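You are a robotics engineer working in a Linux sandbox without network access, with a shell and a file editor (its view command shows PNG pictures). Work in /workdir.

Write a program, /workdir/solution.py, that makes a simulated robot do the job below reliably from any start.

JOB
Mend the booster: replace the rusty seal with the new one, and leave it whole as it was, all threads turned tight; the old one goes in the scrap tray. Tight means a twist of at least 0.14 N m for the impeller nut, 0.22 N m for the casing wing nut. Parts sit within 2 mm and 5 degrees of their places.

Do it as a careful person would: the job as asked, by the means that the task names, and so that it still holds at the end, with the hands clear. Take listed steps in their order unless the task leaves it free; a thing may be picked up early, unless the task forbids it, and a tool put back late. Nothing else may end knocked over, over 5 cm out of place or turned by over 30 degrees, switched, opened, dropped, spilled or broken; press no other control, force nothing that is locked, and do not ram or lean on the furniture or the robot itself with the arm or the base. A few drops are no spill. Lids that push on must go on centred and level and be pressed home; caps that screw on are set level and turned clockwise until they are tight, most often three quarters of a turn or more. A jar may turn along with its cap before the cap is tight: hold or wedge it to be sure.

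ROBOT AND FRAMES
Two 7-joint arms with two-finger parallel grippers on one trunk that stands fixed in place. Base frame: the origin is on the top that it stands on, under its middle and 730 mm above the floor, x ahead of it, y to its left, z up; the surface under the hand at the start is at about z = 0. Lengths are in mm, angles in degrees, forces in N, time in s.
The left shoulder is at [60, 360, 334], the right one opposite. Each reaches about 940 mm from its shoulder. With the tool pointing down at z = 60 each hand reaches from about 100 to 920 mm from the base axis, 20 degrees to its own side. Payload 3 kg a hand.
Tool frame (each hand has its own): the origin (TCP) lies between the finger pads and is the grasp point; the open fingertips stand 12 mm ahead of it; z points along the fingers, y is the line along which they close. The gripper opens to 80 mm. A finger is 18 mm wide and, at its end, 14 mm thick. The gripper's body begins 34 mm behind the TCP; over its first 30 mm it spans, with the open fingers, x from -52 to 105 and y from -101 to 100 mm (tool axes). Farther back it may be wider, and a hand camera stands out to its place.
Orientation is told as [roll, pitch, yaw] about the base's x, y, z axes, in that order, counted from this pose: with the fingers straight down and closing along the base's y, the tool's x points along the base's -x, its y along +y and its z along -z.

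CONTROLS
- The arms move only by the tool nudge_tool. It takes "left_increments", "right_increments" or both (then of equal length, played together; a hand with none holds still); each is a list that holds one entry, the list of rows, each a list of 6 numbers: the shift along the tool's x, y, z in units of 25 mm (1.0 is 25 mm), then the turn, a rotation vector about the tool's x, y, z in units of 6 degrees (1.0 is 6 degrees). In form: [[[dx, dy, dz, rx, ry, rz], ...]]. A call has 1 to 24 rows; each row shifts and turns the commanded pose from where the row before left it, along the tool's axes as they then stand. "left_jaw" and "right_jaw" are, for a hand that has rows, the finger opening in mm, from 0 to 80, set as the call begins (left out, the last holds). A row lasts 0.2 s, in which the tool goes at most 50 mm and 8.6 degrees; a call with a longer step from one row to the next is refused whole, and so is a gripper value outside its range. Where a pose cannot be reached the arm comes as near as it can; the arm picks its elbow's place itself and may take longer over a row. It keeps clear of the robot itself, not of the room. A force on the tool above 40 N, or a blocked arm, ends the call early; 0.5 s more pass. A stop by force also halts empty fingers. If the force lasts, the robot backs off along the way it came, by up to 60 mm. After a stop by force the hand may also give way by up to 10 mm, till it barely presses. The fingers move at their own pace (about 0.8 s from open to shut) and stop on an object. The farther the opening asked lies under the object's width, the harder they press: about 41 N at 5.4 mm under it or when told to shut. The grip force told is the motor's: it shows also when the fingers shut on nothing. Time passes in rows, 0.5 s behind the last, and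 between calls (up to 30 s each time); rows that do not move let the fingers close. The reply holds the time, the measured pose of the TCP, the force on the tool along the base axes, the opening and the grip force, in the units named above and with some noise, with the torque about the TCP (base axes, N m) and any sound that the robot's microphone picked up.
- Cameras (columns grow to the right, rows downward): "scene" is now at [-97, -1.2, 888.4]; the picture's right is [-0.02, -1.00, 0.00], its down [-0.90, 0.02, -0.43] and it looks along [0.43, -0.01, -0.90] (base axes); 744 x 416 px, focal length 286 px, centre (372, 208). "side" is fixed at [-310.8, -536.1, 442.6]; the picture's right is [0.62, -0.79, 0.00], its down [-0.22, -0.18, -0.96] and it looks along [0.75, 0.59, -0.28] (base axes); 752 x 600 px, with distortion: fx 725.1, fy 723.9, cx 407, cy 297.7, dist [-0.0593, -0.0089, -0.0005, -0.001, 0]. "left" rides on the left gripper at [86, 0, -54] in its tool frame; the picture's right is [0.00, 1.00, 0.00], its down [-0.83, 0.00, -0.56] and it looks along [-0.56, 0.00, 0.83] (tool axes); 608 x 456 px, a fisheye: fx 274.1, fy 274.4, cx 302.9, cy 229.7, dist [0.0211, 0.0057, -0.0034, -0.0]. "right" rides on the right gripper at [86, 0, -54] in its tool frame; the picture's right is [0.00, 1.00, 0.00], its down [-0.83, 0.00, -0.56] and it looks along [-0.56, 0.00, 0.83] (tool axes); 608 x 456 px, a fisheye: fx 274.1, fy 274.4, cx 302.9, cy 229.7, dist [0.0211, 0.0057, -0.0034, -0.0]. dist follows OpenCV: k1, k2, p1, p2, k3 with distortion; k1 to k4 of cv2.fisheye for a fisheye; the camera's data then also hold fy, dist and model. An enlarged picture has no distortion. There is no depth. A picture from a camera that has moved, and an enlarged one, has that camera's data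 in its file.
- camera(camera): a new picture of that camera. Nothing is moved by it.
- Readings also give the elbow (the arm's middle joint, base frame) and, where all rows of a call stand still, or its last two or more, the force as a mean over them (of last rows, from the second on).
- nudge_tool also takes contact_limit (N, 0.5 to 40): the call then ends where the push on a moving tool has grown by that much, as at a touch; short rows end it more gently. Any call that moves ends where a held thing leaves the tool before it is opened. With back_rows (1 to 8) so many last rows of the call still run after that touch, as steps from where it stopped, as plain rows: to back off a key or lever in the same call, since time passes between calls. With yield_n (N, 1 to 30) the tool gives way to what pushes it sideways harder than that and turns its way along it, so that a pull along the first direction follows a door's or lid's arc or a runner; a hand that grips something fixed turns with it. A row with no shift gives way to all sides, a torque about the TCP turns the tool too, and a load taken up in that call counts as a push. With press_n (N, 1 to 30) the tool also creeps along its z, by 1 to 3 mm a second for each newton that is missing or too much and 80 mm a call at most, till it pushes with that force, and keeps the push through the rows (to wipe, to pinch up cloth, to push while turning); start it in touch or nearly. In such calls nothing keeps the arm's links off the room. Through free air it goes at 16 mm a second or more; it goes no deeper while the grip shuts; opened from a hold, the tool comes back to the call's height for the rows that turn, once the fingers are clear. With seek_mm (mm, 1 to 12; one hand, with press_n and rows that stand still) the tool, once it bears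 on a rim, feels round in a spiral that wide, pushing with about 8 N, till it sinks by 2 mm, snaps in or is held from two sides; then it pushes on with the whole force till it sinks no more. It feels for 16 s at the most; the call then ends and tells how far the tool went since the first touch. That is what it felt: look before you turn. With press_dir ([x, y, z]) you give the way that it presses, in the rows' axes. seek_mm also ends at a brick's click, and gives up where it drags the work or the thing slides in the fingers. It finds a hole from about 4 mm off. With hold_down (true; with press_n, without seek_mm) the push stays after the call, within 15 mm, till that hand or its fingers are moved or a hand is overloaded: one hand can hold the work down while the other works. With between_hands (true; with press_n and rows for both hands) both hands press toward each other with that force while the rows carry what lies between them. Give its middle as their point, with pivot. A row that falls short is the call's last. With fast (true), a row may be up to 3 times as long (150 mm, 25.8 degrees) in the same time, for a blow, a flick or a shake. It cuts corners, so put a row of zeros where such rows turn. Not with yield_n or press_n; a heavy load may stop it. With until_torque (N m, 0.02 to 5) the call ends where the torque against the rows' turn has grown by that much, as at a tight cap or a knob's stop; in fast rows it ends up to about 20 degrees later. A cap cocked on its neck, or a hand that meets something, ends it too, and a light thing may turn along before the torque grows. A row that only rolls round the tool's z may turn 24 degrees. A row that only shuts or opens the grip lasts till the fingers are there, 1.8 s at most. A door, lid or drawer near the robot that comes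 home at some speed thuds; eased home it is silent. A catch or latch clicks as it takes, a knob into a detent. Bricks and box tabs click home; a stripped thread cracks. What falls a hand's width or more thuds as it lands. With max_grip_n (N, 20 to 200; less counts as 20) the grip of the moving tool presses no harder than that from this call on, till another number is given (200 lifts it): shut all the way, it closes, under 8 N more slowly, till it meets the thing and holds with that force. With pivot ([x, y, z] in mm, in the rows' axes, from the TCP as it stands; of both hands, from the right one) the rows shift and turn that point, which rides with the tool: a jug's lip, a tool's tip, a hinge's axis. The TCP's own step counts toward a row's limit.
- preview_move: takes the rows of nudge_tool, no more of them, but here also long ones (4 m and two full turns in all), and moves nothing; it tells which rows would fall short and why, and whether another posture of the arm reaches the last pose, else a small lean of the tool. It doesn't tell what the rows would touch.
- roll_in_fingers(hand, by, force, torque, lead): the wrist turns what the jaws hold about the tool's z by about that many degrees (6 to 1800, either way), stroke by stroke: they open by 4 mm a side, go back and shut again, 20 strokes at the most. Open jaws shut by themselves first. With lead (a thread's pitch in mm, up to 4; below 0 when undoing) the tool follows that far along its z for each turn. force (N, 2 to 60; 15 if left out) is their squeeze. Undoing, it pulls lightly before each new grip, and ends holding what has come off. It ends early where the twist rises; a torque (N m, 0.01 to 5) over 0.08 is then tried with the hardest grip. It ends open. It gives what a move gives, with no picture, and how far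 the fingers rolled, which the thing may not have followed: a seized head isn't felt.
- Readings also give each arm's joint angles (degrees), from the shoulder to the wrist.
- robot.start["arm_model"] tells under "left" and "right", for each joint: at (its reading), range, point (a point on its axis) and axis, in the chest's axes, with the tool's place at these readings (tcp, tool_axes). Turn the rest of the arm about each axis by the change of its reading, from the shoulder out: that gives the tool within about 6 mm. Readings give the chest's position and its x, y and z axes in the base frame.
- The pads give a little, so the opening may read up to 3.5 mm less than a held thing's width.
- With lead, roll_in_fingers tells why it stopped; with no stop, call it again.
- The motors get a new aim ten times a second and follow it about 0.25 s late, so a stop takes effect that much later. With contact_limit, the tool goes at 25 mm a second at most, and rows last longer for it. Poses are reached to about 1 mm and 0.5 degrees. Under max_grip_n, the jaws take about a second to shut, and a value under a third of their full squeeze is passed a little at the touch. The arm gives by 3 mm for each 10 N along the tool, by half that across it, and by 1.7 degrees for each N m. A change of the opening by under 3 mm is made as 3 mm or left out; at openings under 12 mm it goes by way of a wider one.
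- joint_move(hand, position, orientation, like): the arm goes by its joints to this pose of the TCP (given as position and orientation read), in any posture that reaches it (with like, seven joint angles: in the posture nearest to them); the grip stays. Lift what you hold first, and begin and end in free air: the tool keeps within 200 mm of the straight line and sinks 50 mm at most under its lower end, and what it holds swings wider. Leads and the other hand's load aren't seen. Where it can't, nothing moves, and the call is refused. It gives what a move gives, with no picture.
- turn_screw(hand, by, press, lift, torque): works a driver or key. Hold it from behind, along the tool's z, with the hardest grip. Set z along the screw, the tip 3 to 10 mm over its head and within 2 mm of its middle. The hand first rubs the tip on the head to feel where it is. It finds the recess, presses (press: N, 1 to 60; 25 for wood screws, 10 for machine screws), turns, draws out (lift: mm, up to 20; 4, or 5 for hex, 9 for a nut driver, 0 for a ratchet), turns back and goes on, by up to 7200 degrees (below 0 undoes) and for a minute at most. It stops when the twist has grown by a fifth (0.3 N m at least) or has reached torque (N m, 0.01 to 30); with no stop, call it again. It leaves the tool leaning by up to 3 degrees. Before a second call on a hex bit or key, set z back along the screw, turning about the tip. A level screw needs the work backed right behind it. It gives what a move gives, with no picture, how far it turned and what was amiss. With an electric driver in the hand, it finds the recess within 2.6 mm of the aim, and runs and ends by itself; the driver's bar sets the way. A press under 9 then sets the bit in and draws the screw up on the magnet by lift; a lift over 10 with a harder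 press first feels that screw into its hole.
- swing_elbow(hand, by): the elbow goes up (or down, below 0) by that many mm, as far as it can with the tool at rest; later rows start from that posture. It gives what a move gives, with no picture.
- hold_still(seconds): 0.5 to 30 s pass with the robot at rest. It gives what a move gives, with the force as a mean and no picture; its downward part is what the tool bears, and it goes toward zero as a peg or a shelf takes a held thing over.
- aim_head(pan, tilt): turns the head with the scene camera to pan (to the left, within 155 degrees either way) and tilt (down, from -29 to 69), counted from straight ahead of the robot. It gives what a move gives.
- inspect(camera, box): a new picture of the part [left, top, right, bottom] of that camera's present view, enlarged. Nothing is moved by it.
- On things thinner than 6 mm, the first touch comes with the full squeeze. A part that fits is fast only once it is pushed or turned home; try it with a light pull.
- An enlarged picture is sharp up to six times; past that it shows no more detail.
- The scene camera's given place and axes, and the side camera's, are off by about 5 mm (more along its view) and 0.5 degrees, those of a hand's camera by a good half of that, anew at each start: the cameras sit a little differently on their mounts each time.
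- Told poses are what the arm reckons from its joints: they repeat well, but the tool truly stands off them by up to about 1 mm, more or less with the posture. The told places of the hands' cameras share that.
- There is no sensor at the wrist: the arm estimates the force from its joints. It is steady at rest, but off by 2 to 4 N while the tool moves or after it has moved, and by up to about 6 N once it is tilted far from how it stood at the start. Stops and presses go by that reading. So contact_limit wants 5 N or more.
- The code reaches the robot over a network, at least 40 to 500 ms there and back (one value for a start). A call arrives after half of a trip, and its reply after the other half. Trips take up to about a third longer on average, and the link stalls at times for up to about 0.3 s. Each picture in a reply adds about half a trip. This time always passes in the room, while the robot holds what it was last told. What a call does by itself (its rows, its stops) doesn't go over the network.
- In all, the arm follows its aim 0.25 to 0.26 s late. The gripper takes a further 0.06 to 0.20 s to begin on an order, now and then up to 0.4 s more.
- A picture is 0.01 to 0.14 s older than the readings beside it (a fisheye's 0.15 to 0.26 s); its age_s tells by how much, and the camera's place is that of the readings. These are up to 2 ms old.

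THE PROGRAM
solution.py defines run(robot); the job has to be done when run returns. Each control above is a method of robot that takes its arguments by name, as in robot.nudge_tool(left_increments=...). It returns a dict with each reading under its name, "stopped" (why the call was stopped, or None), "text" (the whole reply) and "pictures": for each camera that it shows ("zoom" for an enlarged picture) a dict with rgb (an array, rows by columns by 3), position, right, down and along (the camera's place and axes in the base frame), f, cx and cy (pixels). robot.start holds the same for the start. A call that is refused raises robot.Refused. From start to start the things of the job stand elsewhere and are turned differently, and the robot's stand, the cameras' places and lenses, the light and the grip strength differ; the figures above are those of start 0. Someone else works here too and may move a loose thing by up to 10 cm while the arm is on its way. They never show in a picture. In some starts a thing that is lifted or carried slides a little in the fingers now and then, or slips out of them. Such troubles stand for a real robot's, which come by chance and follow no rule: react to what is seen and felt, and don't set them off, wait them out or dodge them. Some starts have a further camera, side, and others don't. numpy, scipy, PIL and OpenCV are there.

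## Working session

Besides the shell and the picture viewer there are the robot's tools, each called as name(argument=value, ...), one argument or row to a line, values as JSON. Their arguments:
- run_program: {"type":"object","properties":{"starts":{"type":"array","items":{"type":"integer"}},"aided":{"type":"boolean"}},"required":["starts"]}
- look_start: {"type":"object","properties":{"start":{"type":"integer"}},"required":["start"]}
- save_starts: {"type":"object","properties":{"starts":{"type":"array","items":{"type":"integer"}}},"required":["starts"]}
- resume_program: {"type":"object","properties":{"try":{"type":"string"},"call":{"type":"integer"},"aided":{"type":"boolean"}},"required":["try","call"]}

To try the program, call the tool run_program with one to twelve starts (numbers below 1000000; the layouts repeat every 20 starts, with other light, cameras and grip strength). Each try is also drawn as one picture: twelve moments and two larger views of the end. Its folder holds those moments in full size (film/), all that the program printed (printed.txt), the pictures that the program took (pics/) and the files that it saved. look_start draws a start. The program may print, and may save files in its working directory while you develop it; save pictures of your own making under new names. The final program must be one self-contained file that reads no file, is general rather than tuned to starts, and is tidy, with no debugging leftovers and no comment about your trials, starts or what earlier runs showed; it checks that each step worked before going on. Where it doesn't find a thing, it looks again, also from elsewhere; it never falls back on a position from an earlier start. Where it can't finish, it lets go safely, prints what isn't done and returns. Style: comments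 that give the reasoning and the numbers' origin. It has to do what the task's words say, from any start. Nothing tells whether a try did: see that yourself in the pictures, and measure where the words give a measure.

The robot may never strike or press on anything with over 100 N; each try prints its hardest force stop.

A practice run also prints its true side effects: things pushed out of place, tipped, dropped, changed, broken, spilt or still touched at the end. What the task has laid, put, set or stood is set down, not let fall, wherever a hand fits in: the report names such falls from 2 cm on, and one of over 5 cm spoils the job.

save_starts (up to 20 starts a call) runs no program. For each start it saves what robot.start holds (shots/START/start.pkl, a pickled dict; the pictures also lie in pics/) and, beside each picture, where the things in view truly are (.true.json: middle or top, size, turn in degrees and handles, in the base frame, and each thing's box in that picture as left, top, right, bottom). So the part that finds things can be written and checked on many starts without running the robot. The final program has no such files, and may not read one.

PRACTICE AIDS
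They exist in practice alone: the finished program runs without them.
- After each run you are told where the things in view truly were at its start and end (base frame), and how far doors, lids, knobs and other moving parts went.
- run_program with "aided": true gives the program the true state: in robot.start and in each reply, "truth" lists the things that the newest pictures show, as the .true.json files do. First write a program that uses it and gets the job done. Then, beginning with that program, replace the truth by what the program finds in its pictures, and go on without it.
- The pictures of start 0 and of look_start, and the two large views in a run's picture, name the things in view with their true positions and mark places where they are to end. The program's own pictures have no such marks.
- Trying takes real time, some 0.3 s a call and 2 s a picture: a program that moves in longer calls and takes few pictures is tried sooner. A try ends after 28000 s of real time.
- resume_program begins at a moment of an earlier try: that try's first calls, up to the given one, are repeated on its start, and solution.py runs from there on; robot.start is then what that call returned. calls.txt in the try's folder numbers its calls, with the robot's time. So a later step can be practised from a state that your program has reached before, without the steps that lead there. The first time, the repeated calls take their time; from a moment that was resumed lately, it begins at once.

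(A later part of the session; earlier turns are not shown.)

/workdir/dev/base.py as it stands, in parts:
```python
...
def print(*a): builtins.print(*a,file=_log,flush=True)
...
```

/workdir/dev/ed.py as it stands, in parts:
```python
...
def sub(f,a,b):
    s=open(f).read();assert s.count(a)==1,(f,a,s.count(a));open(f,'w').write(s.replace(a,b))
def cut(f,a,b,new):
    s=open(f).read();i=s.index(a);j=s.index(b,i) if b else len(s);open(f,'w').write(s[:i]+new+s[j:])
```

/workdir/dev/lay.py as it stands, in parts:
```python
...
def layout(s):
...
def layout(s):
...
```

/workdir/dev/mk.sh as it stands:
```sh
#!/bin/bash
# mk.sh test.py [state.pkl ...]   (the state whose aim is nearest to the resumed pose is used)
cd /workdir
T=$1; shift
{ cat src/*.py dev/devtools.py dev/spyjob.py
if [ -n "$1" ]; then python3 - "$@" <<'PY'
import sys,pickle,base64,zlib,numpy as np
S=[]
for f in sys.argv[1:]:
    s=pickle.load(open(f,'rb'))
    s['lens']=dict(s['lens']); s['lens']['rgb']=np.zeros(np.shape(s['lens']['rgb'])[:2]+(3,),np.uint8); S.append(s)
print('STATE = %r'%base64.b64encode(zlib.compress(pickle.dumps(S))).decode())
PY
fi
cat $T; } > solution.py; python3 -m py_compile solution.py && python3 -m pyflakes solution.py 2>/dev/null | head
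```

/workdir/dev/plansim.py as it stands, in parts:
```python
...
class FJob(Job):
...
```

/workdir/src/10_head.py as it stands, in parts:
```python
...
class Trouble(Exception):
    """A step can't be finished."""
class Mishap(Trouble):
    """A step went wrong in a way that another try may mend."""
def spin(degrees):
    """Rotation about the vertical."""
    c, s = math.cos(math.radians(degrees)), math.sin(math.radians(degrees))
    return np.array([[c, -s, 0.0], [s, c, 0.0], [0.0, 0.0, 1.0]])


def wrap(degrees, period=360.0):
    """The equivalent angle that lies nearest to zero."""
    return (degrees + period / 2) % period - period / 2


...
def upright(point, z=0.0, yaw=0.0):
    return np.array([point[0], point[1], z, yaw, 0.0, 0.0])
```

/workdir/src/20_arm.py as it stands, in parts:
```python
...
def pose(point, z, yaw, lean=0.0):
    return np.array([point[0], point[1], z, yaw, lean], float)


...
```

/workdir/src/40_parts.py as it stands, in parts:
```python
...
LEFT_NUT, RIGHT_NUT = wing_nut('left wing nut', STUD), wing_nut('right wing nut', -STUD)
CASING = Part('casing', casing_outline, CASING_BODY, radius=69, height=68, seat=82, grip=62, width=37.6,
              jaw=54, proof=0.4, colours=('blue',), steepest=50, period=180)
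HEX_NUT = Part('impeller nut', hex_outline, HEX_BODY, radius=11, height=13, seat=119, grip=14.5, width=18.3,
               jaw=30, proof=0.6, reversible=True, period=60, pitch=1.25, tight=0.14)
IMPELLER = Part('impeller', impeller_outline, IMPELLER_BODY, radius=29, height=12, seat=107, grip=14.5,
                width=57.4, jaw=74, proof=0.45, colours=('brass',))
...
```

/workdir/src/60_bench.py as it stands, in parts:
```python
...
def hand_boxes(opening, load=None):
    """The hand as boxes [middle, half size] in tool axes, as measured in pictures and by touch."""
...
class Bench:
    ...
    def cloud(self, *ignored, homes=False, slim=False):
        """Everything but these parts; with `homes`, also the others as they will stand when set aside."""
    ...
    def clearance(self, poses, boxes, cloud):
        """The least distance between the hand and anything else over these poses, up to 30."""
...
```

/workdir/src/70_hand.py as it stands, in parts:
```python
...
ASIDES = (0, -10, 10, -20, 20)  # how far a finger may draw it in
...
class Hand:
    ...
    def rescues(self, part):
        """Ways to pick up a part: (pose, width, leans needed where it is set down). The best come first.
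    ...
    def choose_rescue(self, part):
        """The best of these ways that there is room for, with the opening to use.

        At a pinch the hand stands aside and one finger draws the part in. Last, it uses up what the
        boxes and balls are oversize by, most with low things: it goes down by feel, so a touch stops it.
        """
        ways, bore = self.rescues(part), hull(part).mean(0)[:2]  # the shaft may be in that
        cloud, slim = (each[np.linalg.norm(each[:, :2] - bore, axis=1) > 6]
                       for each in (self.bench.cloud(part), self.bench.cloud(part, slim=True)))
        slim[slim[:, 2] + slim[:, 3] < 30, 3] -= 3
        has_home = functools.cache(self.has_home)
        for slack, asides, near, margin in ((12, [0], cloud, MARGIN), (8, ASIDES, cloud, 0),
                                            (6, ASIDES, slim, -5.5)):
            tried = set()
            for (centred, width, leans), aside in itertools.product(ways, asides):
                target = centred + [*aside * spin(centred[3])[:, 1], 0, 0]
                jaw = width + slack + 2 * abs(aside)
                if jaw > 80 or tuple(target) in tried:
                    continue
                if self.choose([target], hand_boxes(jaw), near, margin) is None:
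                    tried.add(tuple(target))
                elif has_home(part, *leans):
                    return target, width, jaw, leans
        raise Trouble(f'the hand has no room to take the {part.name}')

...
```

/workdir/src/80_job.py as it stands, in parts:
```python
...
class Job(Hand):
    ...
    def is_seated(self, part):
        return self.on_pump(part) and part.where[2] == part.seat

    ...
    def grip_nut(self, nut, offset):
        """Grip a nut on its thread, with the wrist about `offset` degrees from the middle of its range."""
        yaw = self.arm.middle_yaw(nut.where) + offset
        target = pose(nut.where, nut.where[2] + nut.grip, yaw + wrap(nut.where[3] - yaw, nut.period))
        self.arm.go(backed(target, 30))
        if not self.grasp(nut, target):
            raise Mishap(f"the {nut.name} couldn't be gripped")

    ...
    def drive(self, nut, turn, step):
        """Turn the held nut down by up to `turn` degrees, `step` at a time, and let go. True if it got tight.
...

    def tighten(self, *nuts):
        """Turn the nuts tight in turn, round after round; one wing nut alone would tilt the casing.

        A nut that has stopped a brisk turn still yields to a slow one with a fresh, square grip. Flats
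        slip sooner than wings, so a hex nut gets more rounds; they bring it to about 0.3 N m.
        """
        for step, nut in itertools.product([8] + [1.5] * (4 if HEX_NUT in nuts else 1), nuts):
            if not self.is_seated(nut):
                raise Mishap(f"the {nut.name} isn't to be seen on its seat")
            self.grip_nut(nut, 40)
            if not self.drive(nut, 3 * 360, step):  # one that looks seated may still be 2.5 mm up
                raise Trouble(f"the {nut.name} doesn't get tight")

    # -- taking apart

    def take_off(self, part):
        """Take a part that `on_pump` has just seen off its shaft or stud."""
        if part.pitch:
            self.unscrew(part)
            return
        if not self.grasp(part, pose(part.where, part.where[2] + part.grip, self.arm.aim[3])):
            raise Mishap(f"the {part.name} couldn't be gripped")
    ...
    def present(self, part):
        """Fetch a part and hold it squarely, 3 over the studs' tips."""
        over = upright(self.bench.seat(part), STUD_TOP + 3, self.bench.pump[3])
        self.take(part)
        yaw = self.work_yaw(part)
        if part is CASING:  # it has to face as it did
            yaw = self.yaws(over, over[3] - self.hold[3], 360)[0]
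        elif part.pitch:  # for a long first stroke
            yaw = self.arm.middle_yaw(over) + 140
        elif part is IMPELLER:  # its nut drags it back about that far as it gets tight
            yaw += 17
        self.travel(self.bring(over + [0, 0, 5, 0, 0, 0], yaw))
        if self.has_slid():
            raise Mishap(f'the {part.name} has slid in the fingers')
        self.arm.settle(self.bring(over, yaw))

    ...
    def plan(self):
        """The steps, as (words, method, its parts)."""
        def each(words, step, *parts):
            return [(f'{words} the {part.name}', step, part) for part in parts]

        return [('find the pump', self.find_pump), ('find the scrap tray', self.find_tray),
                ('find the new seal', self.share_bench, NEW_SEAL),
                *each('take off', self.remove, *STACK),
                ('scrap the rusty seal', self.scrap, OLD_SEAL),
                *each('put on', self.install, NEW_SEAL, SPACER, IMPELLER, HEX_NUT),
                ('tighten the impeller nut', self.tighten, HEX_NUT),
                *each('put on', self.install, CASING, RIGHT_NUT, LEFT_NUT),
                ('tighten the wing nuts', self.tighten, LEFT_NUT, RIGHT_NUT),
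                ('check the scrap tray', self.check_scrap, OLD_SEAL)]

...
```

```bash
cd /workdir && cat dev/rm.sh; cat dev/roommap.py 2>/dev/null | head -60; ls dev/*.py | tr '\n' ' '; cat src/60_bench.py; ls -d runs/*_start*{12,32,52,72,92} 2>/dev/null | tr '\n' ' '
```

```text
export OMP_NUM_THREADS=1; cd /workdir; A=""; B=""; i=0; for n in "$@"; do if [ $((i%2)) = 0 ]; then A="$A $n"; else B="$B $n"; fi; i=$((i+1)); done
(python3 dev/roommap.py $A > /tmp/a.txt 2>&1 &  python3 dev/roommap.py $B > /tmp/b.txt 2>&1; wait); cat /tmp/a.txt /tmp/b.txt | sort -n > /tmp/room.txt; grep "FAIL\|Err" /tmp/room.txt; wc -l < /tmp/room.txt
# how often can a part that has bounced / rolled somewhere be taken?   roommap.py A B  (sample numbers)
import sys,pickle; sys.path.insert(0,'/workdir/dev')
import plansim
from plansim import *
def true_block(b,p,r):
    """'' if free, else the thing that the part would be inside"""
    q=p[:2]-b.pump[:2]
    if abs(q[0])<62+r and abs(q[1])<70+r: return 'pump'
    q=(np.append(p[:2]-b.tray[:2],0)@spin(b.tray[3]))
    if abs(q[0])<54.5+r and abs(q[1])<44.5+r: return 'tray'
    q=(np.append(p[:2]-b.leaflet[:2],0)@spin(b.leaflet[3]))
    if -r*0.6<q[0]<193+r and abs(q[1])<210+r: return 'leaflet'
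    if gap(p,(0,0))<40+r: return 'post'
    if min(gap(p,(60,360)),gap(p,(60,-360)))<110+r: return 'base'
    for o in PARTS:
        if o.where is not None and o.where[2]<50 and gap(o.where,p)<min(o.radius,42)+r: return 'part'
    return ''
PLAN={}
def case(n):
    r=np.random.default_rng(n); s=n%20; b=layout(s); plansim.JOB=job=FJob(b)
    f='/tmp/plan_%d.pkl'%s
    if not os.path.exists(f):
        job.hover(b.tray); job.share_bench(NEW_SEAL); pickle.dump([(p.home,p.pickup) for p in PARTS],open(f,'wb'))
    for p,(h,u) in zip(PARTS,pickle.load(open(f,'rb'))): p.home,p.pickup,p.fallen=h,u,False
    if n>=10000:
        order=[NEW_SEAL]+STACK[::-1]; k=r.choice([0,0,0,1,2,3,4,5,6]); part=order[k]
        for p in order[max(k,1):]: p.where=upright(p.home,0,p.home[3])
        for p in order[:k]: p.where=b.seat(p); p.home=p.pickup=None
        OLD_SEAL.where=upright(b.tray,4); src=part.where; part.where=None
        while True:
            p=src[:3]+spin(r.uniform(0,360))[:,0]*r.uniform(50,100)
            if not true_block(b,p,min(part.radius,55)+10): break
        part.where=upright(p,0,src[3]+r.uniform(-20,20)); job.arm.aim=pose(b.pump,215,90)
        return job,part,p,0,'moved'
    part=[LEFT_NUT,RIGHT_NUT,HEX_NUT,SPACER,OLD_SEAL,NEW_SEAL,HEX_NUT,SPACER][r.integers(8)]
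    for p in PARTS[:PARTS.index(part)]:
        if p.home is not None: p.where=upright(p.home,0,p.home[3])
    end=part.where if part is NEW_SEAL else part.home
    src=b.seat(part)[:3]; t=r.choice([0,1,r.uniform()]); p=np.append(src[:2]+(end[:2]-src[:2])*t,0); part.where=None
    d=spin(r.uniform(0,360))[:,0]; rad=min(part.radius,14)
    while true_block(b,p,rad): p=p+d*2
    why=''
    for i in range(int(r.uniform(10,170)/2)):
        why=true_block(b,p+d*2,rad)
        if why:
            back=p-d*r.exponential(20)
            if not true_block(b,back,rad): p=back
            break
        p=p+d*2
    tilt=r.choice([0,117,180],p=[.3,.5,.2]) if part.side else r.choice([0,90],p=[.6,.4])
    ax=attitude([0,0,0,0,*spin(h:=r.uniform(0,360))[:2,0]*tilt])@spin(h)
    part.where=lying(p+[0,0,30]-ax[:,2]*part.height/2,ax)
    part.where[2]-=placed(np.concatenate(part.body)[:,0],part.where)[:,2].min()
    job.arm.aim=pose(b.pump,215,90)
    return job,part,p,tilt,why
def attempt(job,part,tilt):
    t=job.choose_grip(part,job.bench.cloud(part)) if tilt==0 else None
    if t is not None:
        if t[4]:
            try: job.reserve(part,t[4])
dev/base.py dev/devtools.py dev/ed.py dev/fall.py dev/fstat.py dev/full.py dev/heights.py dev/lay.py dev/lint.py dev/map.py dev/mont.py dev/off.py dev/plansim.py dev/rescuesim.py dev/roommap.py dev/showfall.py dev/slips.py dev/spyjob.py dev/t10.py dev/t11.py dev/t12.py dev/t13.py dev/t20.py dev/t21.py dev/t30.py dev/t31.py dev/t32.py dev/t33.py dev/t34.py dev/t35.py dev/t37.py dev/t38.py dev/t39.py dev/t40.py dev/t41.py dev/t42.py dev/t43.py dev/t44.py dev/t45.py dev/t46.py dev/t47.py dev/t48.py dev/t49.py dev/t50.py dev/t51.py dev/t52.py dev/t53.py dev/t54.py dev/t55.py dev/t56.py dev/t57.py dev/t58.py dev/t9.py dev/tw.py dev/tw2.py dev/tw3.py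 dev/wing.py # ------------------------------------------------------------------ keeping clear

MARGIN = 6.0  # between the hand and anything that it isn't meant to touch
ROOMY = 12.0  # the same where there is a choice of place
WORKPLACE = 575.0  # of the bench to each side of the pump


def hand_boxes(opening, load=None):
    """The hand as boxes [middle, half size] in tool axes, as measured in pictures and by touch."""
    half = opening / 2
    boxes = [[(0, 0, 2), (9.5, half + 14.5, 10.4)],  # fingers
             [(0, 0, -21), (11, half + 27, 13)],  # their shanks
             [(0, 0, -95), (27, 103, 61)],  # body
             [(27, 0, -67), (81, 17, 26)],  # camera and its bracket
             [(0, 0, -175), (46, 46, 90)]]  # flange and last joint
    if load:
        boxes.append([(0, 0, load.grip - load.height / 2), (load.radius, load.radius, load.height / 2)])
    return np.array(boxes)


def balls(strokes, radius):
    points = strokes.mean(1)
    return np.column_stack([points, np.full(len(points), radius)])


def moved(cloud, where):
    return np.column_stack([placed(cloud[:, :3], where), cloud[:, 3]])


def motor_cloud():
    """Base plate, shaft, motor, terminal box, feet, lugs and studs, as balls [x, y, z, radius]."""
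    cloud = [balls(rectangle(58, 66, 4, 16), 6), balls(line((0, 0, 82), (0, 0, SHAFT_TOP - 6), 6), 6)]
    cloud += [balls(circle(37, z, count=24), 10) for z in (15, 30, 45, 60, 75)]
    cloud += [balls(rectangle(9, 20, z, 5) + [54, 0, 0], 5) for z in (30, 45, 60)]
    for side in (-STUD, STUD):
        cloud += [balls(rectangle(11, 5, 10, 3) + [0, 0.97 * side, 0], 8),
                  balls(line((0, 0.7 * side, 72), (0, 1.1 * side, 72), 3), 11),
                  balls(line((0, side, 80), (0, side, STUD_TOP), 10), 4)]
    return np.concatenate(cloud)


def part_cloud(part):
    if part is CASING:
        return np.concatenate([balls(circle(31, z, count=20), 10) for z in (10, 35)] + [
            balls(circle(11, 60, count=8), 9), balls(line((0, -65, 37), (0, 65, 37), 10), 11),
            balls(line((-30, 0, 29), (-55, 0, 29), 3), 17)])
    return np.concatenate([balls(circle(part.radius - 4, z, count=12), 4) for z in (4, part.height - 4)])


def leaflet_cloud(slim=False):
    """Its face and the prop behind, oversize for the head camera's error; `slim` is true size low down."""
    sizes = {z: np.interp(z, (100, 200), (0 if slim else 14, 14)) for z in range(0, 266, 15)}
    return np.concatenate([balls(line((x, -207 - size, z), (x, 207 + size, z), 30), size)
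                           for z, size in sizes.items() for x in (0.577 * z, 193 - 0.15 * z)])


def wall_cloud(ahead, left):
    """Balls so large that they are flat, set 25 nearer for the head camera's error."""
    return np.array([[ahead + 1e5, 0, 0, 1e5 + 25], [0, left + 1e5, 0, 1e5 + 25]])


def neighbour_cloud():
    """The next workplace, on the right: low parts at its border, and its own leaflet farther in."""
    return np.concatenate([balls(line((-150, -WORKPLACE - y, z), (400, -WORKPLACE - y, z), 22), 25)
                           for y, z in [(25, 20), (65, 20), *((160, z) for z in range(20, 280, 35))]])


def robot_cloud(shoulder):
    """The left arm's base, and the head's post with its pedestal and the crossbar that juts out ahead."""
    x, y = shoulder * [1, -1]
    return np.concatenate([balls(line((x, y, 0), (x, y, 420), 14), 95), balls(circle(32, 25, count=12), 16),
                           balls(line((0, 0, 50), (0, 0, 85), 3), 30),
                           *(balls(line((-100, side, 104), (68, side, 104), 14), 8) for side in (-14, 14))])


class Bench:
    """What stands where, and how near the hand would come to it."""

    def __init__(self, shoulder):
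        self.shoulder = shoulder
        self.pump = self.tray = self.leaflet = self.walls = None
        self.barred = []  # poses that the arm failed to get to
        for part in PARTS:
            part.where = part.home = part.pickup = None
            part.fallen = False

    def cloud(self, *ignored, homes=False, slim=False):
        """Everything but these parts; with `homes`, also the others as they will stand when set aside."""
        clouds = [robot_cloud(self.shoulder), wall_cloud(*self.walls), moved(motor_cloud(), self.pump),
                  moved(leaflet_cloud(slim), self.leaflet), moved(neighbour_cloud(), self.pump)]
        clouds += [moved(balls(rectangle(52.5, 42.5, z, 18), 3.5), self.tray) for z in (10, 22.5)]
        for part in PARTS:
            if part not in ignored and part.where is not None:
                clouds.append(moved(part_cloud(part), part.where))
            if part not in ignored and homes and part.home is not None:
                clouds.append(moved(part_cloud(part), upright(part.home, 0, part.home[3])))
        return np.concatenate(clouds)

    def seat(self, part):
        return upright(self.pump[:3] + spin(self.pump[3]) @ [0, part.side, 0], part.seat, self.pump[3])

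    def vacant(self, places, part):
        """Those of the places at which nothing else is known to be."""
        others = [[*other.where[:2], other.where[2] + other.height / 2, min(other.radius, 30)]
                  for other in PARTS if other is not part and other.where is not None]
        for *middle, radius in [*self.cloud(part), *others, [*self.pump[:3], 52]]:
            places = places[np.linalg.norm(places - middle, axis=1) > radius + 1]
        return places

    def explains(self, part, where):
        """True if what looks like the part there is its twin, or something known that lies on the bench."""
        if on_bench(where):
            return not len(self.vacant(placed([[0, 0, part.height / 2]], where), part))
        return any(np.linalg.norm(other.where[:3] - where[:3]) < 10 for other in PARTS
                   if other.body is part.body and other is not part and other.where is not None)

    def holds(self, point):
        """True for the part of the bench that belongs to this job, less a hand's breadth at its sides."""
        return (point[0] > 40 and (point[:2] < self.walls).all()
                and abs(point[1] - self.pump[1]) < WORKPLACE - 90)

    def stations(self, start, step):
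        """Points, `step` apart, that cover the bench as far as the hand's camera gets."""
        return [spot for spot in start + grid(690, step)
                if self.holds(spot) and gap(spot, self.shoulder) < STRETCHED + 55]

    def bars(self, there):
        return any(gap(aloft(there), aloft(failed)) < 20 and np.abs(there[3:] - failed[3:]).max() < 20
                   for failed in self.barred)

    def clearance(self, poses, boxes, cloud):
        """The least distance between the hand and anything else over these poses, up to 30."""
        least = 30.0
        for there in poses:
            axes = tool_axes(*there[3:])
            near = cloud[np.linalg.norm(cloud[:, :3] - backed(there, 110)[:3], axis=1) - cloud[:, 3] < 260]
            outside = np.abs(((near[:, :3] - there[:3]) @ axes)[:, None] - boxes[:, 0]) - boxes[:, 1]
            inside = np.minimum(outside.max(2), 0)
            distances = (np.linalg.norm(np.maximum(outside, 0), axis=2) + inside).min(1)
            # The wrist's bend lies 88 toward the shoulder and reaches 135 to each side.
            for side in (-65, 0, 65):
                bend = there[:3] - WRIST * axes[:, 2] + spin(bearing(there, self.shoulder)) @ [88, side, 0]
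                distances = np.minimum(distances, np.linalg.norm(near[:, :3] - bend, axis=1) - 78)
            least = (distances - near[:, 3]).min(initial=least)
        return least

    def free_spots(self, part):
        """Places in reach with room for a part, the handiest first; none beside the head's post."""
        cloud = self.cloud(part, homes=True)
        spots = [spot for spot in BENCH + grid(600, 15) if self.holds(spot) and spot[0] > 120
                 and FOLDED + 15 < gap(spot, self.shoulder) < STRETCHED - 25
                 and (np.linalg.norm(cloud[:, :2] - spot[:2], axis=1) - cloud[:, 3]).min() > part.radius + 20]
        handy = self.shoulder + [360, 100]  # where the wrist is free to turn and lean
        return sorted(spots, key=lambda spot: gap(spot, self.pump) + 1.5 * gap(spot, handy))

    def hinders(self, part, home, room):
        """True if the part, set aside like that, would leave the hand less room at another."""
        body = moved(part_cloud(part), upright(home, 0, home[3]))
        return any(self.clearance([there], hand_boxes(other.jaw, other), body) < room
                   for other in PARTS if other is not part
                   for there in (other.home, other.pickup) if there is not None and gap(there, home) < 220)

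runs/010_start12 runs/028_start232 runs/033_start252 runs/036_start332 runs/050_start412 runs/052_start432 runs/058_start452 runs/059_start472 runs/060_start492 runs/074_start512 
```

```bash
cd /workdir && sed -n '60,200p' dev/roommap.py; cat dev/plansim.py; nproc; cat > /tmp/c512.py <<'EOF'
import sys,pickle; sys.path.insert(0,'/workdir/dev')
import plansim
from plansim import *
b=layout(12); plansim.JOB=job=FJob(b)
print(b.pump,b.tray,b.leaflet)
LEFT_NUT.where=upright((255,254),0,0); RIGHT_NUT.where=upright((329,286),0,0); CASING.where=upright((385,-354),0,0); HEX_NUT.where=upright((135,-45),0,0)
part=IMPELLER; part.where=upright((319,-23),0,0); part.fallen=True; job.arm.aim=pose(b.pump,215,90)
slim=b.cloud(part,slim=True); slim[slim[:, 2] + slim[:, 3] < 30, 3] -= 3
R=[]
for c,w,l in {tuple(x[0]):x for x in job.rescues(part)}.values():
    for a in (0,-7,7):
        t=c+[*a*spin(c[3])[:,1],0,0]; R.append((b.clearance([t],hand_boxes(w+6+2*abs(a)),slim),a,c[2],c[3],c[4],w))
for r in sorted(R,reverse=True)[:10]: print(np.round(r,1))
EOF
python3 /tmp/c512.py
```

```text
            try: job.reserve(part,t[4])
            except Trouble: return 'FAIL no home for lean %d'%t[4]
        return 'grip lean %d'%t[4]
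    part.fallen,part.home=True,None
    try: x=job.choose_rescue(part); return 'rescue lean %d'%x[0][4]
    except Trouble as e: return 'FAIL'
if __name__=='__main__':
    for n in map(int,sys.argv[1:]):
        job,part,p,tilt,why=case(n); t=time.time(); b=job.bench
        res=attempt(job,part,tilt)
        print(n,res,part.name,'tilt',tilt,why,'rel',np.round(p[:2]-b.pump[:2]),'leaf',np.round((np.append(p[:2]-b.leaflet[:2],0)@spin(b.leaflet[3]))[:2]),'tray %.0f'%gap(p,b.tray),'span %.0f'%gap(p,b.shoulder),'%.0fs'%(time.time()-t),flush=True)
import sys,time; sys.path.insert(0,'/workdir/dev')
from lay import *
OWN=np.array([[60,360,z,101] for z in range(0,420,30)]+[[60,360,333,118]]+[[0,0,z,35] for z in range(0,120,20)],float)
class FArm(Arm):
    def __init__(s): s.shoulder=np.array([60,-360.]); s.opening=80; s.n=0; s.stop=''
    def can_reach(s,*targets):
        poses=between(s.aim,targets,10,3)
        if min(map(s.span,poses))<min(FOLDED,s.span(s.aim)-1): return False
        if max(map(s.span,poses))>785: return False
        s.n+=1
        if any(abs(p[3]-s.middle_yaw(p))>162 for p in poses): return False
        return JOB.bench.clearance(poses[::2]+poses[-1:],hand_boxes(80)[2:],OWN)>0
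    position=property(lambda s: s.aim[:3].copy())
    def untwist(s): pass
    def raise_elbow(s): pass
    def trim(s,g): pass
    def go(s,*t,jaw=None,**o):
        s.aim=t[-1].copy(); s.top=max([getattr(s,'top',0)]+[p[2] for p in t])
        if jaw is not None: s.opening=jaw
        return True
class FJob(Job):
    def __init__(s,b): s.arm=FArm(); s.bench=b; s.held=None; s.arm.aim=pose(b.pump,215,90); s.camera=type('C',(),{'offset':np.array([86,0,-54.]),'mount':{'along':np.array([-.56,0,.83])}})
    def is_bare(s,*a): return True
    def find(s,p): s.hover(p.where)
def carry(job,part,target):
    job.held=part; job.arm.opening=part.width; part.where=None; job.travel(backed(target,25)); job.arm.aim=target.copy(); job.held=None
def fetch(job,part,out):
    job.hover(part.where); t=job.choose_grip(part,job.bench.cloud(part))
    if t is None: raise Trouble("no grip "+part.name)
    c=job.bench.clearance([t],hand_boxes(part.jaw),job.bench.cloud(part))
    if t[4] or c<10: out.append('%s lean%d c%.0f'%(part.name,t[4],c))
    if t[4]:
        if len(out)>9: raise Trouble('loop')
        job.reserve(part,t[4]); job.travel(backed(t,50),jaw=part.jaw); job.arm.aim=t.copy()
        h=part.home.copy(); h[4]=t[4]; h[2]=t[2]; carry(job,part,h); 
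        c=job.bench.clearance([h],hand_boxes(part.jaw),job.bench.cloud(part)); out.append('repark c%.0f'%c)
        part.where=upright(part.home,0,part.home[3]); return fetch(job,part,out)
    job.travel(backed(t,50),jaw=part.jaw); job.arm.aim=t.copy()
    carry(job,part,pose(job.bench.seat(part),140+part.grip,job.work_yaw(part))); part.where=job.bench.seat(part); part.home=part.pickup=None
SIDE=os.environ.get('SIDE')
def sim(s,rng=None):
    global JOB
    b=layout(s)
    if rng is not None:
        b.leaflet[:2]+=rng.normal(0,4,2); b.leaflet[3]+=rng.normal(0,1)
    JOB=job=FJob(b); out=[]; t0=time.time()
    try:
        job.hover(b.tray); job.share_bench(NEW_SEAL)
        out.append(' '.join('%d,%d'%tuple(p.home[:2]) for p in STACK))
        for part in STACK:
            job.reserve(part); job.travel(pose(job.bench.seat(part),180,job.work_yaw(part)),jaw=part.jaw)
            job.arm.aim[3]=job.arm.middle_yaw(job.bench.seat(part))+90 if part.pitch else job.arm.aim[3]
            carry(job,part,part.home); part.where=upright(part.home,0,part.home[3]+(rng.uniform(-29,29) if rng is not None and part.side else 0))
        part=OLD_SEAL; job.travel(pose(job.bench.seat(part),170,90),jaw=35); job.held=part; part.where=None; job.arm.opening=27; job.hold=np.array([0,0,20,0,0.])
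        job.hover(b.tray); t=job.choose_tray_pose(part,b.cloud())
        if t is None: raise Trouble('tray')
        if t[4]: out.append('tray lean %d'%t[4])
        carry(job,part,t); part.where=upright(t,4); job.hover(b.tray)
        if SIDE:
            for part in (NEW_SEAL,HEX_NUT):
                part.fallen=True; old=part.home; part.home=None
                out.append(part.name[:9]+':'+','.join('%d'%len(list(itertools.islice(job.homes(part,l),3))) for l in (-55,-45,-30,30,15)))
                part.fallen=False; part.home=old
        for part in [NEW_SEAL]+STACK[::-1]: fetch(job,part,out)
    except Trouble as e: out.append('FAIL %s'%e)
    print(s,'prev',job.arm.n,'top',int(job.arm.top),'%.0fs'%(time.time()-t0),' | '.join(out),flush=True)
if __name__=='__main__':
    seed=int(sys.argv[1])
    for s in map(int,sys.argv[2:]): sim(s,np.random.default_rng(seed*100+s) if seed else None)
2
[255.5  90.    0.    0.    0.    0. ] [238. -51.   0.  12.   0.   0.] [369.03 -14.09   0.     6.     0.     0.  ]
[ -2.6   0.   12.4 -20.    0.   58. ]
[ -2.6   0.   14.3 -20.  -15.   58. ]
[ -2.8  -7.   14.3 150.  -15.   58. ]
[ -2.8   0.   14.3 150.  -15.   58. ]
[ -4.6   7.   14.3 -20.  -15.   58. ]
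[ -4.6   0.   12.4 150.    0.   58. ]
[ -4.6   0.   14.3 140.  -15.   58. ]
[ -4.6  -7.   14.3 140.  -15.   58. ]
[ -4.8  -7.   12.4 -20.    0.   58. ]
[ -5.1   0.   14.3 -30.  -15.   58. ]
```

```bash
cd /workdir && cat dev/lay.py dev/base.py | head -60; sed -i 's/part=\[LEFT_NUT,RIGHT_NUT,HEX_NUT,SPACER,OLD_SEAL,NEW_SEAL,HEX_NUT,SPACER\]\[r.integers(8)\]/part=[LEFT_NUT,RIGHT_NUT,HEX_NUT,SPACER,OLD_SEAL,NEW_SEAL,IMPELLER,SPACER][r.integers(8)]/; s/rad=min(part.radius,14)/rad=29 if part is IMPELLER else min(part.radius,14)/; s/else r.choice(\[0,90\],p=\[.6,.4\])/else r.choice([0,0 if part is IMPELLER else 90],p=[.6,.4])/' dev/roommap.py; time timeout 560 bash dev/rm.sh $(seq 0 299)
```

```text
import sys; sys.path.insert(0,'/workdir/dev')
from off import *
def layout(s):
    d=T0(s); b=Bench(np.array([60,-360.]))
    c=d['impeller nut']['centre'] if 'impeller nut' in d else np.array(d['blue booster casing']['centre'])+[11.5,0,0]
    b.pump=upright(c); t=d['scrap tray']; b.tray=upright(t['top'],0,t['yaw'])
    l=d['booster pump leaflet']; y=l['yaw']+90; b.leaflet=upright(np.array(l['centre'])-spin(y)@[96.5,0,0],0,y)
    b.walls=b.pump[:2]+[440,600]
    NEW_SEAL.where=upright(d['new seal']['centre'])
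    for p in STACK+[OLD_SEAL]: p.where=upright(b.pump[:3]+[0,p.side,0],p.seat,0)
    return b
_layout=layout
def layout(s):
    if s<20: return _layout(s)
    r=np.random.default_rng(s); b=_layout(int(r.integers(20)))
    y=r.uniform(-15,15); b.leaflet=upright(b.pump[:3]+[r.uniform(200,295),r.uniform(-130,95),0]-spin(y)@[96.5,0,0],0,y)
    if gap(b.tray,b.pump)<190: b.tray[3]=r.uniform(0,180)
    L=moved(leaflet_cloud(),b.leaflet); d=lambda c,p:(np.linalg.norm(c[:,:2]-p[:2],axis=1)-c[:,3]).min()
    if d(L,b.tray)<60 or d(L,b.pump)<75: return layout(s+100000)
    while True:
        p=b.pump[:3]+spin(r.uniform(0,360))@[r.choice([108,144,214,182,276,131,137,151,166,130,182,172,155,128,149,223,142,155,164,150]),0,0]
        if d(b.cloud(NEW_SEAL),p)>32 and gap(p,b.tray)>70 and p[0]>80 and p[1]-b.pump[1]>-130 and d(L,p)>35: break
    NEW_SEAL.where=upright(p); return b
import math, json, pickle
import numpy as np, cv2
from scipy.spatial.transform import Rotation as Rot
_log=open('log.txt','w')
import builtins
def print(*a): builtins.print(*a,file=_log,flush=True)
R0=np.diag([-1.,1.,-1.])
def Rof(rpy): return Rot.from_euler('xyz',rpy,degrees=True).as_matrix()@R0
def rpyof(R): return Rot.from_matrix(R@R0.T).as_euler('xyz',degrees=True)
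def extra(rep):
    return ' | '.join(l for l in rep['text'].split('\n') if not l.startswith(('time_s','left_','right_','chest ','head pan','left joints','right joints','stops so far','stopped in')))
class Arm:
    def __init__(s,robot,hand):
        s.r=robot;s.h=hand;s.sync(robot.start)
    def sync(s,rep):
        s.last=rep
        s.p=np.array(rep[s.h+'_position'],float);s.R=Rof(rep[s.h+'_orientation'])
    def rows(s,p,R,step=40,ang=8,n=None):
        d=np.asarray(p,float)-s.p; rv=Rot.from_matrix(s.R.T@R).as_rotvec()
        n=n or max(1,math.ceil(np.linalg.norm(d)/step),math.ceil(np.degrees(np.linalg.norm(rv))/ang))
        out=[];Rc=s.R
        for i in range(n):
            out.append(list(Rc.T@d/n/25)+list(np.degrees(rv)/n/6))
            Rc=Rc@Rot.from_rotvec(rv/n).as_matrix()
        return [[float(x) for x in r] for r in out]
    def go(s,p,R=None,jaw=None,step=40,ang=8,n=None,**kw):
        R=s.R if R is None else R
        rows=s.rows(p,R,step,ang,n)
        for i in range(0,len(rows),24):
            a={s.h+'_increments':[rows[i:i+24]]}
            if jaw is not None:a[s.h+'_jaw']=jaw
            rep=s.r.nudge_tool(**a,**kw)
            s.last=rep
            if rep['stopped']: break
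        if rep['stopped']: s.sync(rep)
        else: s.p=np.asarray(p,float);s.R=R
        s.show(rep,'go %s'%np.round(p,1))
real	9m20.009s
user	0m0.007s
sys	0m0.003s
```

```bash
cd /workdir && pgrep -fa roommap | head -3; cat /tmp/a.txt /tmp/b.txt | sort -n > /tmp/room.txt; wc -l < /tmp/room.txt; grep "FAIL\|Err" /tmp/room.txt; cat dev/off.py | head -20
```

```text
243
14 FAIL right wing nut tilt 117 tray rel [ 39. -85.] leaf [-134. -192.] tray 74 span 463 0s
21 FAIL impeller nut tilt 90  rel [  55. -253.] leaf [ -93. -314.] tray 92 span 315 0s
43 FAIL rusty seal tilt 0  rel [ 183. -163.] leaf [ 130. -259.] tray 206 span 422 2s
60 FAIL right wing nut tilt 117 leaflet rel [121. -15.] leaf [-10. -37.] tray 195 span 531 0s
75 FAIL new seal tilt 90  rel [-160. -268.] leaf [-236. -310.] tray 180 span 157 0s
80 FAIL spacer tilt 0 leaflet rel [101.  16.] leaf [-34. -10.] tray 204 span 541 2s
93 FAIL spacer tilt 0 pump rel [-55. -85.] leaf [-232.    9.] tray 101 span 299 1s
94 FAIL left wing nut tilt 117  rel [ -28. -102.] leaf [-199. -217.] tray 72 span 410 0s
125 FAIL spacer tilt 90 pump rel [  9. -83.] leaf [-187. -124.] tray 73 span 420 1s
132 FAIL no home for lean 35 impeller tilt 0  rel [ -11. -364.] leaf [-151. -245.] tray 223 span 204 7s
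152 FAIL new seal tilt 90 leaflet rel [89. 29.] leaf [-10. 135.] tray 201 span 557 1s
176 FAIL right wing nut tilt 117 tray rel [ 26. -90.] leaf [-144.  -45.] tray 76 span 492 0s
186 FAIL left wing nut tilt 117  rel [ 366. -329.] leaf [ 172. -393.] tray 574 span 612 0s
246 FAIL new seal tilt 90  rel [  43. -206.] leaf [-151. -270.] tray 245 span 303 0s
258 FAIL rusty seal tilt 0  rel [  -9. -298.] leaf [-232. -238.] tray 99 span 193 0s
272 FAIL left wing nut tilt 180 pump rel [11. 95.] leaf [-81. 209.] tray 238 span 583 88s
284 FAIL right wing nut tilt 117  rel [-263. -120.] leaf [-398. -129.] tray 256 span 280 0s
# offline helpers
import sys,json,glob,os,math,numpy as np,cv2
src=''.join(open(f).read() for f in sorted(glob.glob('/workdir/src/*.py')))
exec(compile(src,'src','exec'),globals())
np.set_printoptions(suppress=True,linewidth=200,precision=2)
def loadpic(f):
    d=json.load(open(f[:-4]+'.json'));d['rgb']=cv2.imread(f)[:,:,::-1].copy();return d
def runpics(run):
    meta=json.load(open(f'/workdir/runs/{run}/pics.json'))
    fs=[f for f in sorted(glob.glob(f'/workdir/runs/{run}/pics/*.png'),key=lambda f:int(os.path.basename(f).split('_')[0])) if not os.path.basename(f).startswith('000')]
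    assert len(fs)>=len(meta),(len(fs),len(meta))
    for m,f in zip(meta,fs[len(fs)-len(meta):]):
        m['file']=f
    return meta
def pic(m):
    d=dict(m['pic']);d['rgb']=cv2.imread(m['file'])[:,:,::-1].copy();return d
def tru(m,name): return [t for t in (m['truth'] or []) if name in t['name']]
def draw(view,strokes,half=None,out=600,weights=None):
    mid,n=view.outline(strokes)
    c=(mid.min(0)+mid.max(0))/2;half=half or (mid.max(0)-mid.min(0)).max()*0.62
```

```bash
cd /workdir && pkill -f roommap; cat dev/ed.py; python3 - <<'EOF'
import sys; sys.path.insert(0,'dev')
from ed import *
sub(H,'''        At a pinch the hand stands aside and one finger draws the part in. Last, it uses up what the
        boxes and balls are oversize by, most with low things: it goes down by feel, so a touch stops it.
''','''        At a pinch the hand stands aside and one finger draws the part in. Last, it uses up, bit by bit,
        what the boxes and balls may be out by, most with low things: it goes down by feel, so a touch
        stops it.
''')
sub(H,'''                                            (6, ASIDES, slim, -5.5)):''','''                                            *((6, ASIDES, slim, -overlap) for overlap in (5.5, 8, 11))):''')
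cut(J,'    def tighten(self, *nuts):','    # -- taking apart','''    def turn_tight(self, nut, step):
        """Take a fresh, square grip on a nut and turn it till it is tight. Returns its yaw before that.

        A nut that has stopped a brisk turn, 8 degrees a step, still yields to a slow one.
        """
        if not self.is_seated(nut):
            raise Mishap(f"the {nut.name} isn't to be seen on its seat")
        yaw = nut.where[3]
        self.grip_nut(nut, 40)
        if not self.drive(nut, 3 * 360, step):  # one that looks seated may still be 2.5 mm up
            raise Trouble(f"the {nut.name} doesn't get tight")
        return yaw

    def tighten_wings(self, *nuts):
        """They take turns, as one alone would tilt the casing."""
        for step, nut in itertools.product((8, 1.5), nuts):
            self.turn_tight(nut, step)

    def tighten_hex(self, nut):
        """Flats slip sooner than wings, so this takes several grips, and the camera checks the angle.

        The twist grows by 0.02 N m or more a degree, so 15 degrees past snug is twice what is asked.
        """
        self.turn_tight(nut, 8)
        yaws = [self.turn_tight(nut, 1.5) for _ in range(4)]
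        while -wrap(np.diff(yaws), nut.period).sum() < 15 and len(yaws) < 12:  # or till it yields no more
            yaws.append(self.turn_tight(nut, 1.5))

''')
sub(J,"('tighten the impeller nut', self.tighten, HEX_NUT)","('tighten the impeller nut', self.tighten_hex, HEX_NUT)")
sub(J,"('tighten the wing nuts', self.tighten, LEFT_NUT, RIGHT_NUT)","('tighten the wing nuts', self.tighten_wings, LEFT_NUT, RIGHT_NUT)")
sub(J,"yaw += 17","yaw += 20")
EOF
grep -n "def wrap" -A3 src/*.py; sed -n '/def turn_tight/,/def take_off/p' src/80_job.py; cat dev/full.py; timeout 300 bash dev/rm.sh 14 21 43 60 80 93 94 125 152 176 186 246; cat /tmp/room.txt
```

```text
J='/workdir/src/80_job.py';H='/workdir/src/70_hand.py';P='/workdir/src/40_parts.py';A='/workdir/src/20_arm.py';V='/workdir/src/30_vision.py';B='/workdir/src/60_bench.py';C='/workdir/src/50_coarse.py'
def sub(f,a,b):
    s=open(f).read();assert s.count(a)==1,(f,a,s.count(a));open(f,'w').write(s.replace(a,b))
def cut(f,a,b,new):
    s=open(f).read();i=s.index(a);j=s.index(b,i) if b else len(s);open(f,'w').write(s[:i]+new+s[j:])
src/10_head.py:41:def wrap(degrees, period=360.0):
src/10_head.py-42-    """The equivalent angle that lies nearest to zero."""
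src/10_head.py-43-    return (degrees + period / 2) % period - period / 2
src/10_head.py-44-
    def turn_tight(self, nut, step):
        """Take a fresh, square grip on a nut and turn it till it is tight. Returns its yaw before that.

        A nut that has stopped a brisk turn, 8 degrees a step, still yields to a slow one.
        """
        if not self.is_seated(nut):
            raise Mishap(f"the {nut.name} isn't to be seen on its seat")
        yaw = nut.where[3]
        self.grip_nut(nut, 40)
        if not self.drive(nut, 3 * 360, step):  # one that looks seated may still be 2.5 mm up
            raise Trouble(f"the {nut.name} doesn't get tight")
        return yaw

    def tighten_wings(self, *nuts):
        """They take turns, as one alone would tilt the casing."""
        for step, nut in itertools.product((8, 1.5), nuts):
            self.turn_tight(nut, step)

    def tighten_hex(self, nut):
        """Flats slip sooner than wings, so this takes several grips, and the camera checks the angle.

        The twist grows by 0.02 N m or more a degree, so 15 degrees past snug is twice what is asked.
        """
        self.turn_tight(nut, 8)
        yaws = [self.turn_tight(nut, 1.5) for _ in range(4)]
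        while -wrap(np.diff(yaws), nut.period).sum() < 15 and len(yaws) < 12:  # or till it yields no more
            yaws.append(self.turn_tight(nut, 1.5))

    # -- taking apart

    def take_off(self, part):
def run(robot):
    dev_job(robot).mend()
60 FAIL right wing nut tilt 117 leaflet rel [121. -15.] leaf [-10. -37.] tray 195 span 531 0s
152 FAIL new seal tilt 90 leaflet rel [89. 29.] leaf [-10. 135.] tray 201 span 557 2s
176 FAIL right wing nut tilt 117 tray rel [ 26. -90.] leaf [-144.  -45.] tray 76 span 492 0s
186 FAIL left wing nut tilt 117  rel [ 366. -329.] leaf [ 172. -393.] tray 574 span 612 0s
12
14 rescue lean 0 right wing nut tilt 117 tray rel [ 39. -85.] leaf [-134. -192.] tray 74 span 463 3s
21 rescue lean -30 impeller nut tilt 90  rel [  55. -253.] leaf [ -93. -314.] tray 92 span 315 6s
43 rescue lean 12 rusty seal tilt 0  rel [ 183. -163.] leaf [ 130. -259.] tray 206 span 422 4s
60 FAIL right wing nut tilt 117 leaflet rel [121. -15.] leaf [-10. -37.] tray 195 span 531 0s
80 rescue lean -15 spacer tilt 0 leaflet rel [101.  16.] leaf [-34. -10.] tray 204 span 541 3s
93 rescue lean 0 spacer tilt 0 pump rel [-55. -85.] leaf [-232.    9.] tray 101 span 299 1s
94 rescue lean 24 left wing nut tilt 117  rel [ -28. -102.] leaf [-199. -217.] tray 72 span 410 4s
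125 rescue lean 12 spacer tilt 90 pump rel [  9. -83.] leaf [-187. -124.] tray 73 span 420 2s
152 FAIL new seal tilt 90 leaflet rel [89. 29.] leaf [-10. 135.] tray 201 span 557 2s
176 FAIL right wing nut tilt 117 tray rel [ 26. -90.] leaf [-144.  -45.] tray 76 span 492 0s
186 FAIL left wing nut tilt 117  rel [ 366. -329.] leaf [ 172. -393.] tray 574 span 612 0s
246 rescue lean 12 new seal tilt 90  rel [  43. -206.] leaf [-151. -270.] tray 245 span 303 4s
```

```bash
cd /workdir && python3 - <<'EOF'
import sys; sys.path.insert(0,'dev')
from ed import *
sub(J,"The twist grows by 0.02 N m or more a degree, so 15 degrees past snug is twice what is asked.","Some 15 degrees past its first stop the nut takes about 0.3 N m, twice what is asked.")
EOF
cat dev/t43.py; ls runs/050_start424/*.pkl; cat runs/050_start424/printed.txt; tail -5 runs/050_start424/log.txt | cut -c1-200; grep FALLEN runs/050_start424/log.txt | tail -1
```

```text
def run(robot):
    job = load_job(robot)
    part = [p for p in PARTS if p.fallen][0]
    step = job.scrap if part is OLD_SEAL else job.install if OLD_SEAL.where[2] < 50 else job.remove
    steps = job.plan(); steps = steps[[s[1:] for s in steps].index((step, part)):]
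    try:
        for s in steps[:STEPS]: job.persist(*s[1:]); print('DONE', s[0], s[2].name, SPY.n)
    except Trouble as e: print('TROUBLE', e)
    job.withdraw()
STEPS = 4
runs/050_start424/state_hold_393.pkl
runs/050_start424/state_remove_casing.pkl
runs/050_start424/state_remove_impeller.pkl
runs/050_start424/state_remove_impeller_nut.pkl
runs/050_start424/state_remove_left_wing_nut.pkl
runs/050_start424/state_remove_right_wing_nut.pkl
runs/050_start424/state_remove_spacer.pkl
runs/050_start424/state_share_bench_new_seal.pkl
Trying again: the spacer slipped out of the fingers.
Stopped: the hand has no room to take the spacer. Not done: take off the spacer, scrap the rusty seal, put on the new seal, put on the spacer, put on the impeller, put on the impeller nut, put on the casing, put on the right wing nut, put on the left wing nut, tighten the right wing nut, tighten the left wing nut.
FIT fit110 spacer [391.45  -7.92   0.   -10.06   0.     0.  ] share 0.87 guess [16.9 97.2  0.   0.   0.   0. ] true [392.  -8.   0. 259.   0.   0.]
  #393 inspect right
FIT fit5 spacer [391.24  -7.83   0.   -10.06   0.     0.  ] share 0.90 guess [-0.2  0.1  0.   0.   0.   0. ] true [392.  -8.   0. 259.   0.   0.]
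PRINT Stopped: the hand has no room to take the spacer. Not done: take off the spacer, scrap the rusty seal, put on the new seal, put on the spacer, put on the impeller, put on the impeller nut, put o
  #394 t669 nudge r 3  [374.3, -104.7, 330.7] [-0.2, 0.0, 119.6] F [-1.7, 0.4, -0.4] Mz -0.07 op 34.4 g 0.1 q [43, -25, -3, 144, -2, 60, -79] el [20, -404, 655]  
FALLEN middle [ 353.7  -157.21    4.95] tilt 3.5
```

```bash
cd /workdir && sed -i 's/^STEPS = 4/STEPS = 1/' dev/t43.py && bash dev/mk.sh dev/t43.py runs/050_start424/state_hold_393.pkl
```

```text
(no output)
```

resume_program(
  try="050_start424",
  call=393,
  aided=true,
)

```text
start 424: the program ran to its end; ended at 775 s after 76 calls; force stops 0; side effects: none; picture: runs/089_start424/film.png
truly, at the start (base frame, mm): new seal middle [143.0, 265.0, 8.0], turned 28.0 degrees; blue booster casing middle [294.0, 40.0, 116.0], turned -90.0 degrees; casing wing nut middle [305.0, 98.0, 137.0], turned -90.0 degrees; casing wing nut middle [305.0, -18.0, 137.0], turned -90.0 degrees; scrap tray top [285.0, -160.0, 4.0], turned -90.0 degrees; booster pump leaflet middle [545.0, 5.0, 133.0], turned -95.0 degrees; scrap tray middle [285.0, -160.0, 13.0], turned -90.0 degrees
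truly, at the end (base frame, mm): new seal middle [143.0, 265.0, 8.0], turned 28.0 degrees; white seal spacer middle [382.0, -131.0, 5.0], turned -9.0 degrees; closed pump impeller middle [195.0, -59.0, 6.0], turned -100.0 degrees; blue booster casing middle [383.0, -310.0, 34.0], turned -30.0 degrees; impeller nut middle [556.0, -329.0, 7.0], turned -99.0 degrees; casing wing nut middle [390.0, -420.0, 10.0], turned -125.0 degrees; casing wing nut middle [165.0, 15.0, 10.0], turned -130.0 degrees; rusty seal middle [305.0, 40.0, 90.0], turned -90.0 degrees; scrap tray top [285.0, -160.0, 4.0], turned -90.0 degrees; booster pump leaflet middle [546.0, 5.0, 133.0], turned -94.0 degrees; scrap tray middle [285.0, -160.0, 13.0], turned -90.0 degrees
salvage spacer tilt 0 lean 0 (0,) 19
DONE take off the spacer spacer 75
```

```bash
cd /workdir && bash dev/mk.sh dev/full.py
```

```text
(no output)
```

run_program(
  starts=[512,495],
  aided=true,
)

```text
start 512: the program ran to its end; ended at 1941 s after 1278 calls; force stops 0; side effects: none; picture: runs/090_start512/film.png
truly, at the start (base frame, mm): new seal middle [105.0, 128.0, 8.0], turned -45.0 degrees; blue booster casing middle [243.0, 90.0, 116.0], turned -90.0 degrees; impeller nut middle [255.0, 90.0, 125.0], turned -90.0 degrees; casing wing nut middle [255.0, 148.0, 137.0], turned -90.0 degrees; casing wing nut middle [255.0, 32.0, 137.0], turned -90.0 degrees; scrap tray top [238.0, -51.0, 4.0], turned 12.0 degrees; booster pump leaflet middle [465.0, -4.0, 133.0], turned -84.0 degrees
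truly, at the end (base frame, mm): new seal middle [255.0, 90.0, 90.0], turned -88.0 degrees; blue booster casing middle [244.0, 90.0, 116.0], turned -90.0 degrees; impeller nut middle [255.0, 90.0, 125.0], turned 82.0 degrees; casing wing nut middle [255.0, 148.0, 137.0], turned 174.0 degrees; casing wing nut middle [255.0, 32.0, 137.0], turned -141.0 degrees; rusty seal middle [239.0, -50.0, 12.0], turned -78.0 degrees; scrap tray top [238.0, -51.0, 4.0], turned 12.0 degrees; scrap tray middle [238.0, -51.0, 13.0], turned 12.0 degrees; booster pump leaflet middle [467.0, -4.0, 133.0], turned -85.0 degrees
Trying again: the impeller nut slipped out of the fingers.
Trying again: the right wing nut slipped out of the fingers.
salvage right wing nut tilt 0 lean 0 (0,) 917
The booster is mended.

start 495: the program ran to its end; ended at 1436 s after 937 calls; force stops 0; side effects: none; picture: runs/090_start495/film.png
truly, at the start (base frame, mm): new seal middle [82.0, 62.0, 8.0], turned 88.0 degrees; blue booster casing middle [293.0, 40.0, 116.0], turned -90.0 degrees; impeller nut middle [305.0, 40.0, 125.0], turned -90.0 degrees; casing wing nut middle [305.0, 98.0, 137.0], turned -90.0 degrees; casing wing nut middle [305.0, -18.0, 137.0], turned -90.0 degrees; scrap tray top [271.0, -99.0, 4.0], turned -144.0 degrees; booster pump leaflet middle [488.0, 70.0, 133.0], turned -92.0 degrees
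truly, at the end (base frame, mm): new seal middle [305.0, 40.0, 90.0], turned -36.0 degrees; blue booster casing middle [294.0, 40.0, 116.0], turned -90.0 degrees; casing wing nut middle [305.0, 98.0, 137.0], turned -8.0 degrees; casing wing nut middle [305.0, -18.0, 137.0], turned 25.0 degrees; rusty seal middle [271.0, -97.0, 12.0], turned -85.0 degrees; scrap tray top [271.0, -99.0, 4.0], turned -144.0 degrees; scrap tray middle [271.0, -99.0, 13.0], turned -144.0 degrees; booster pump leaflet middle [488.0, 70.0, 133.0], turned -92.0 degrees
The booster is mended.
```

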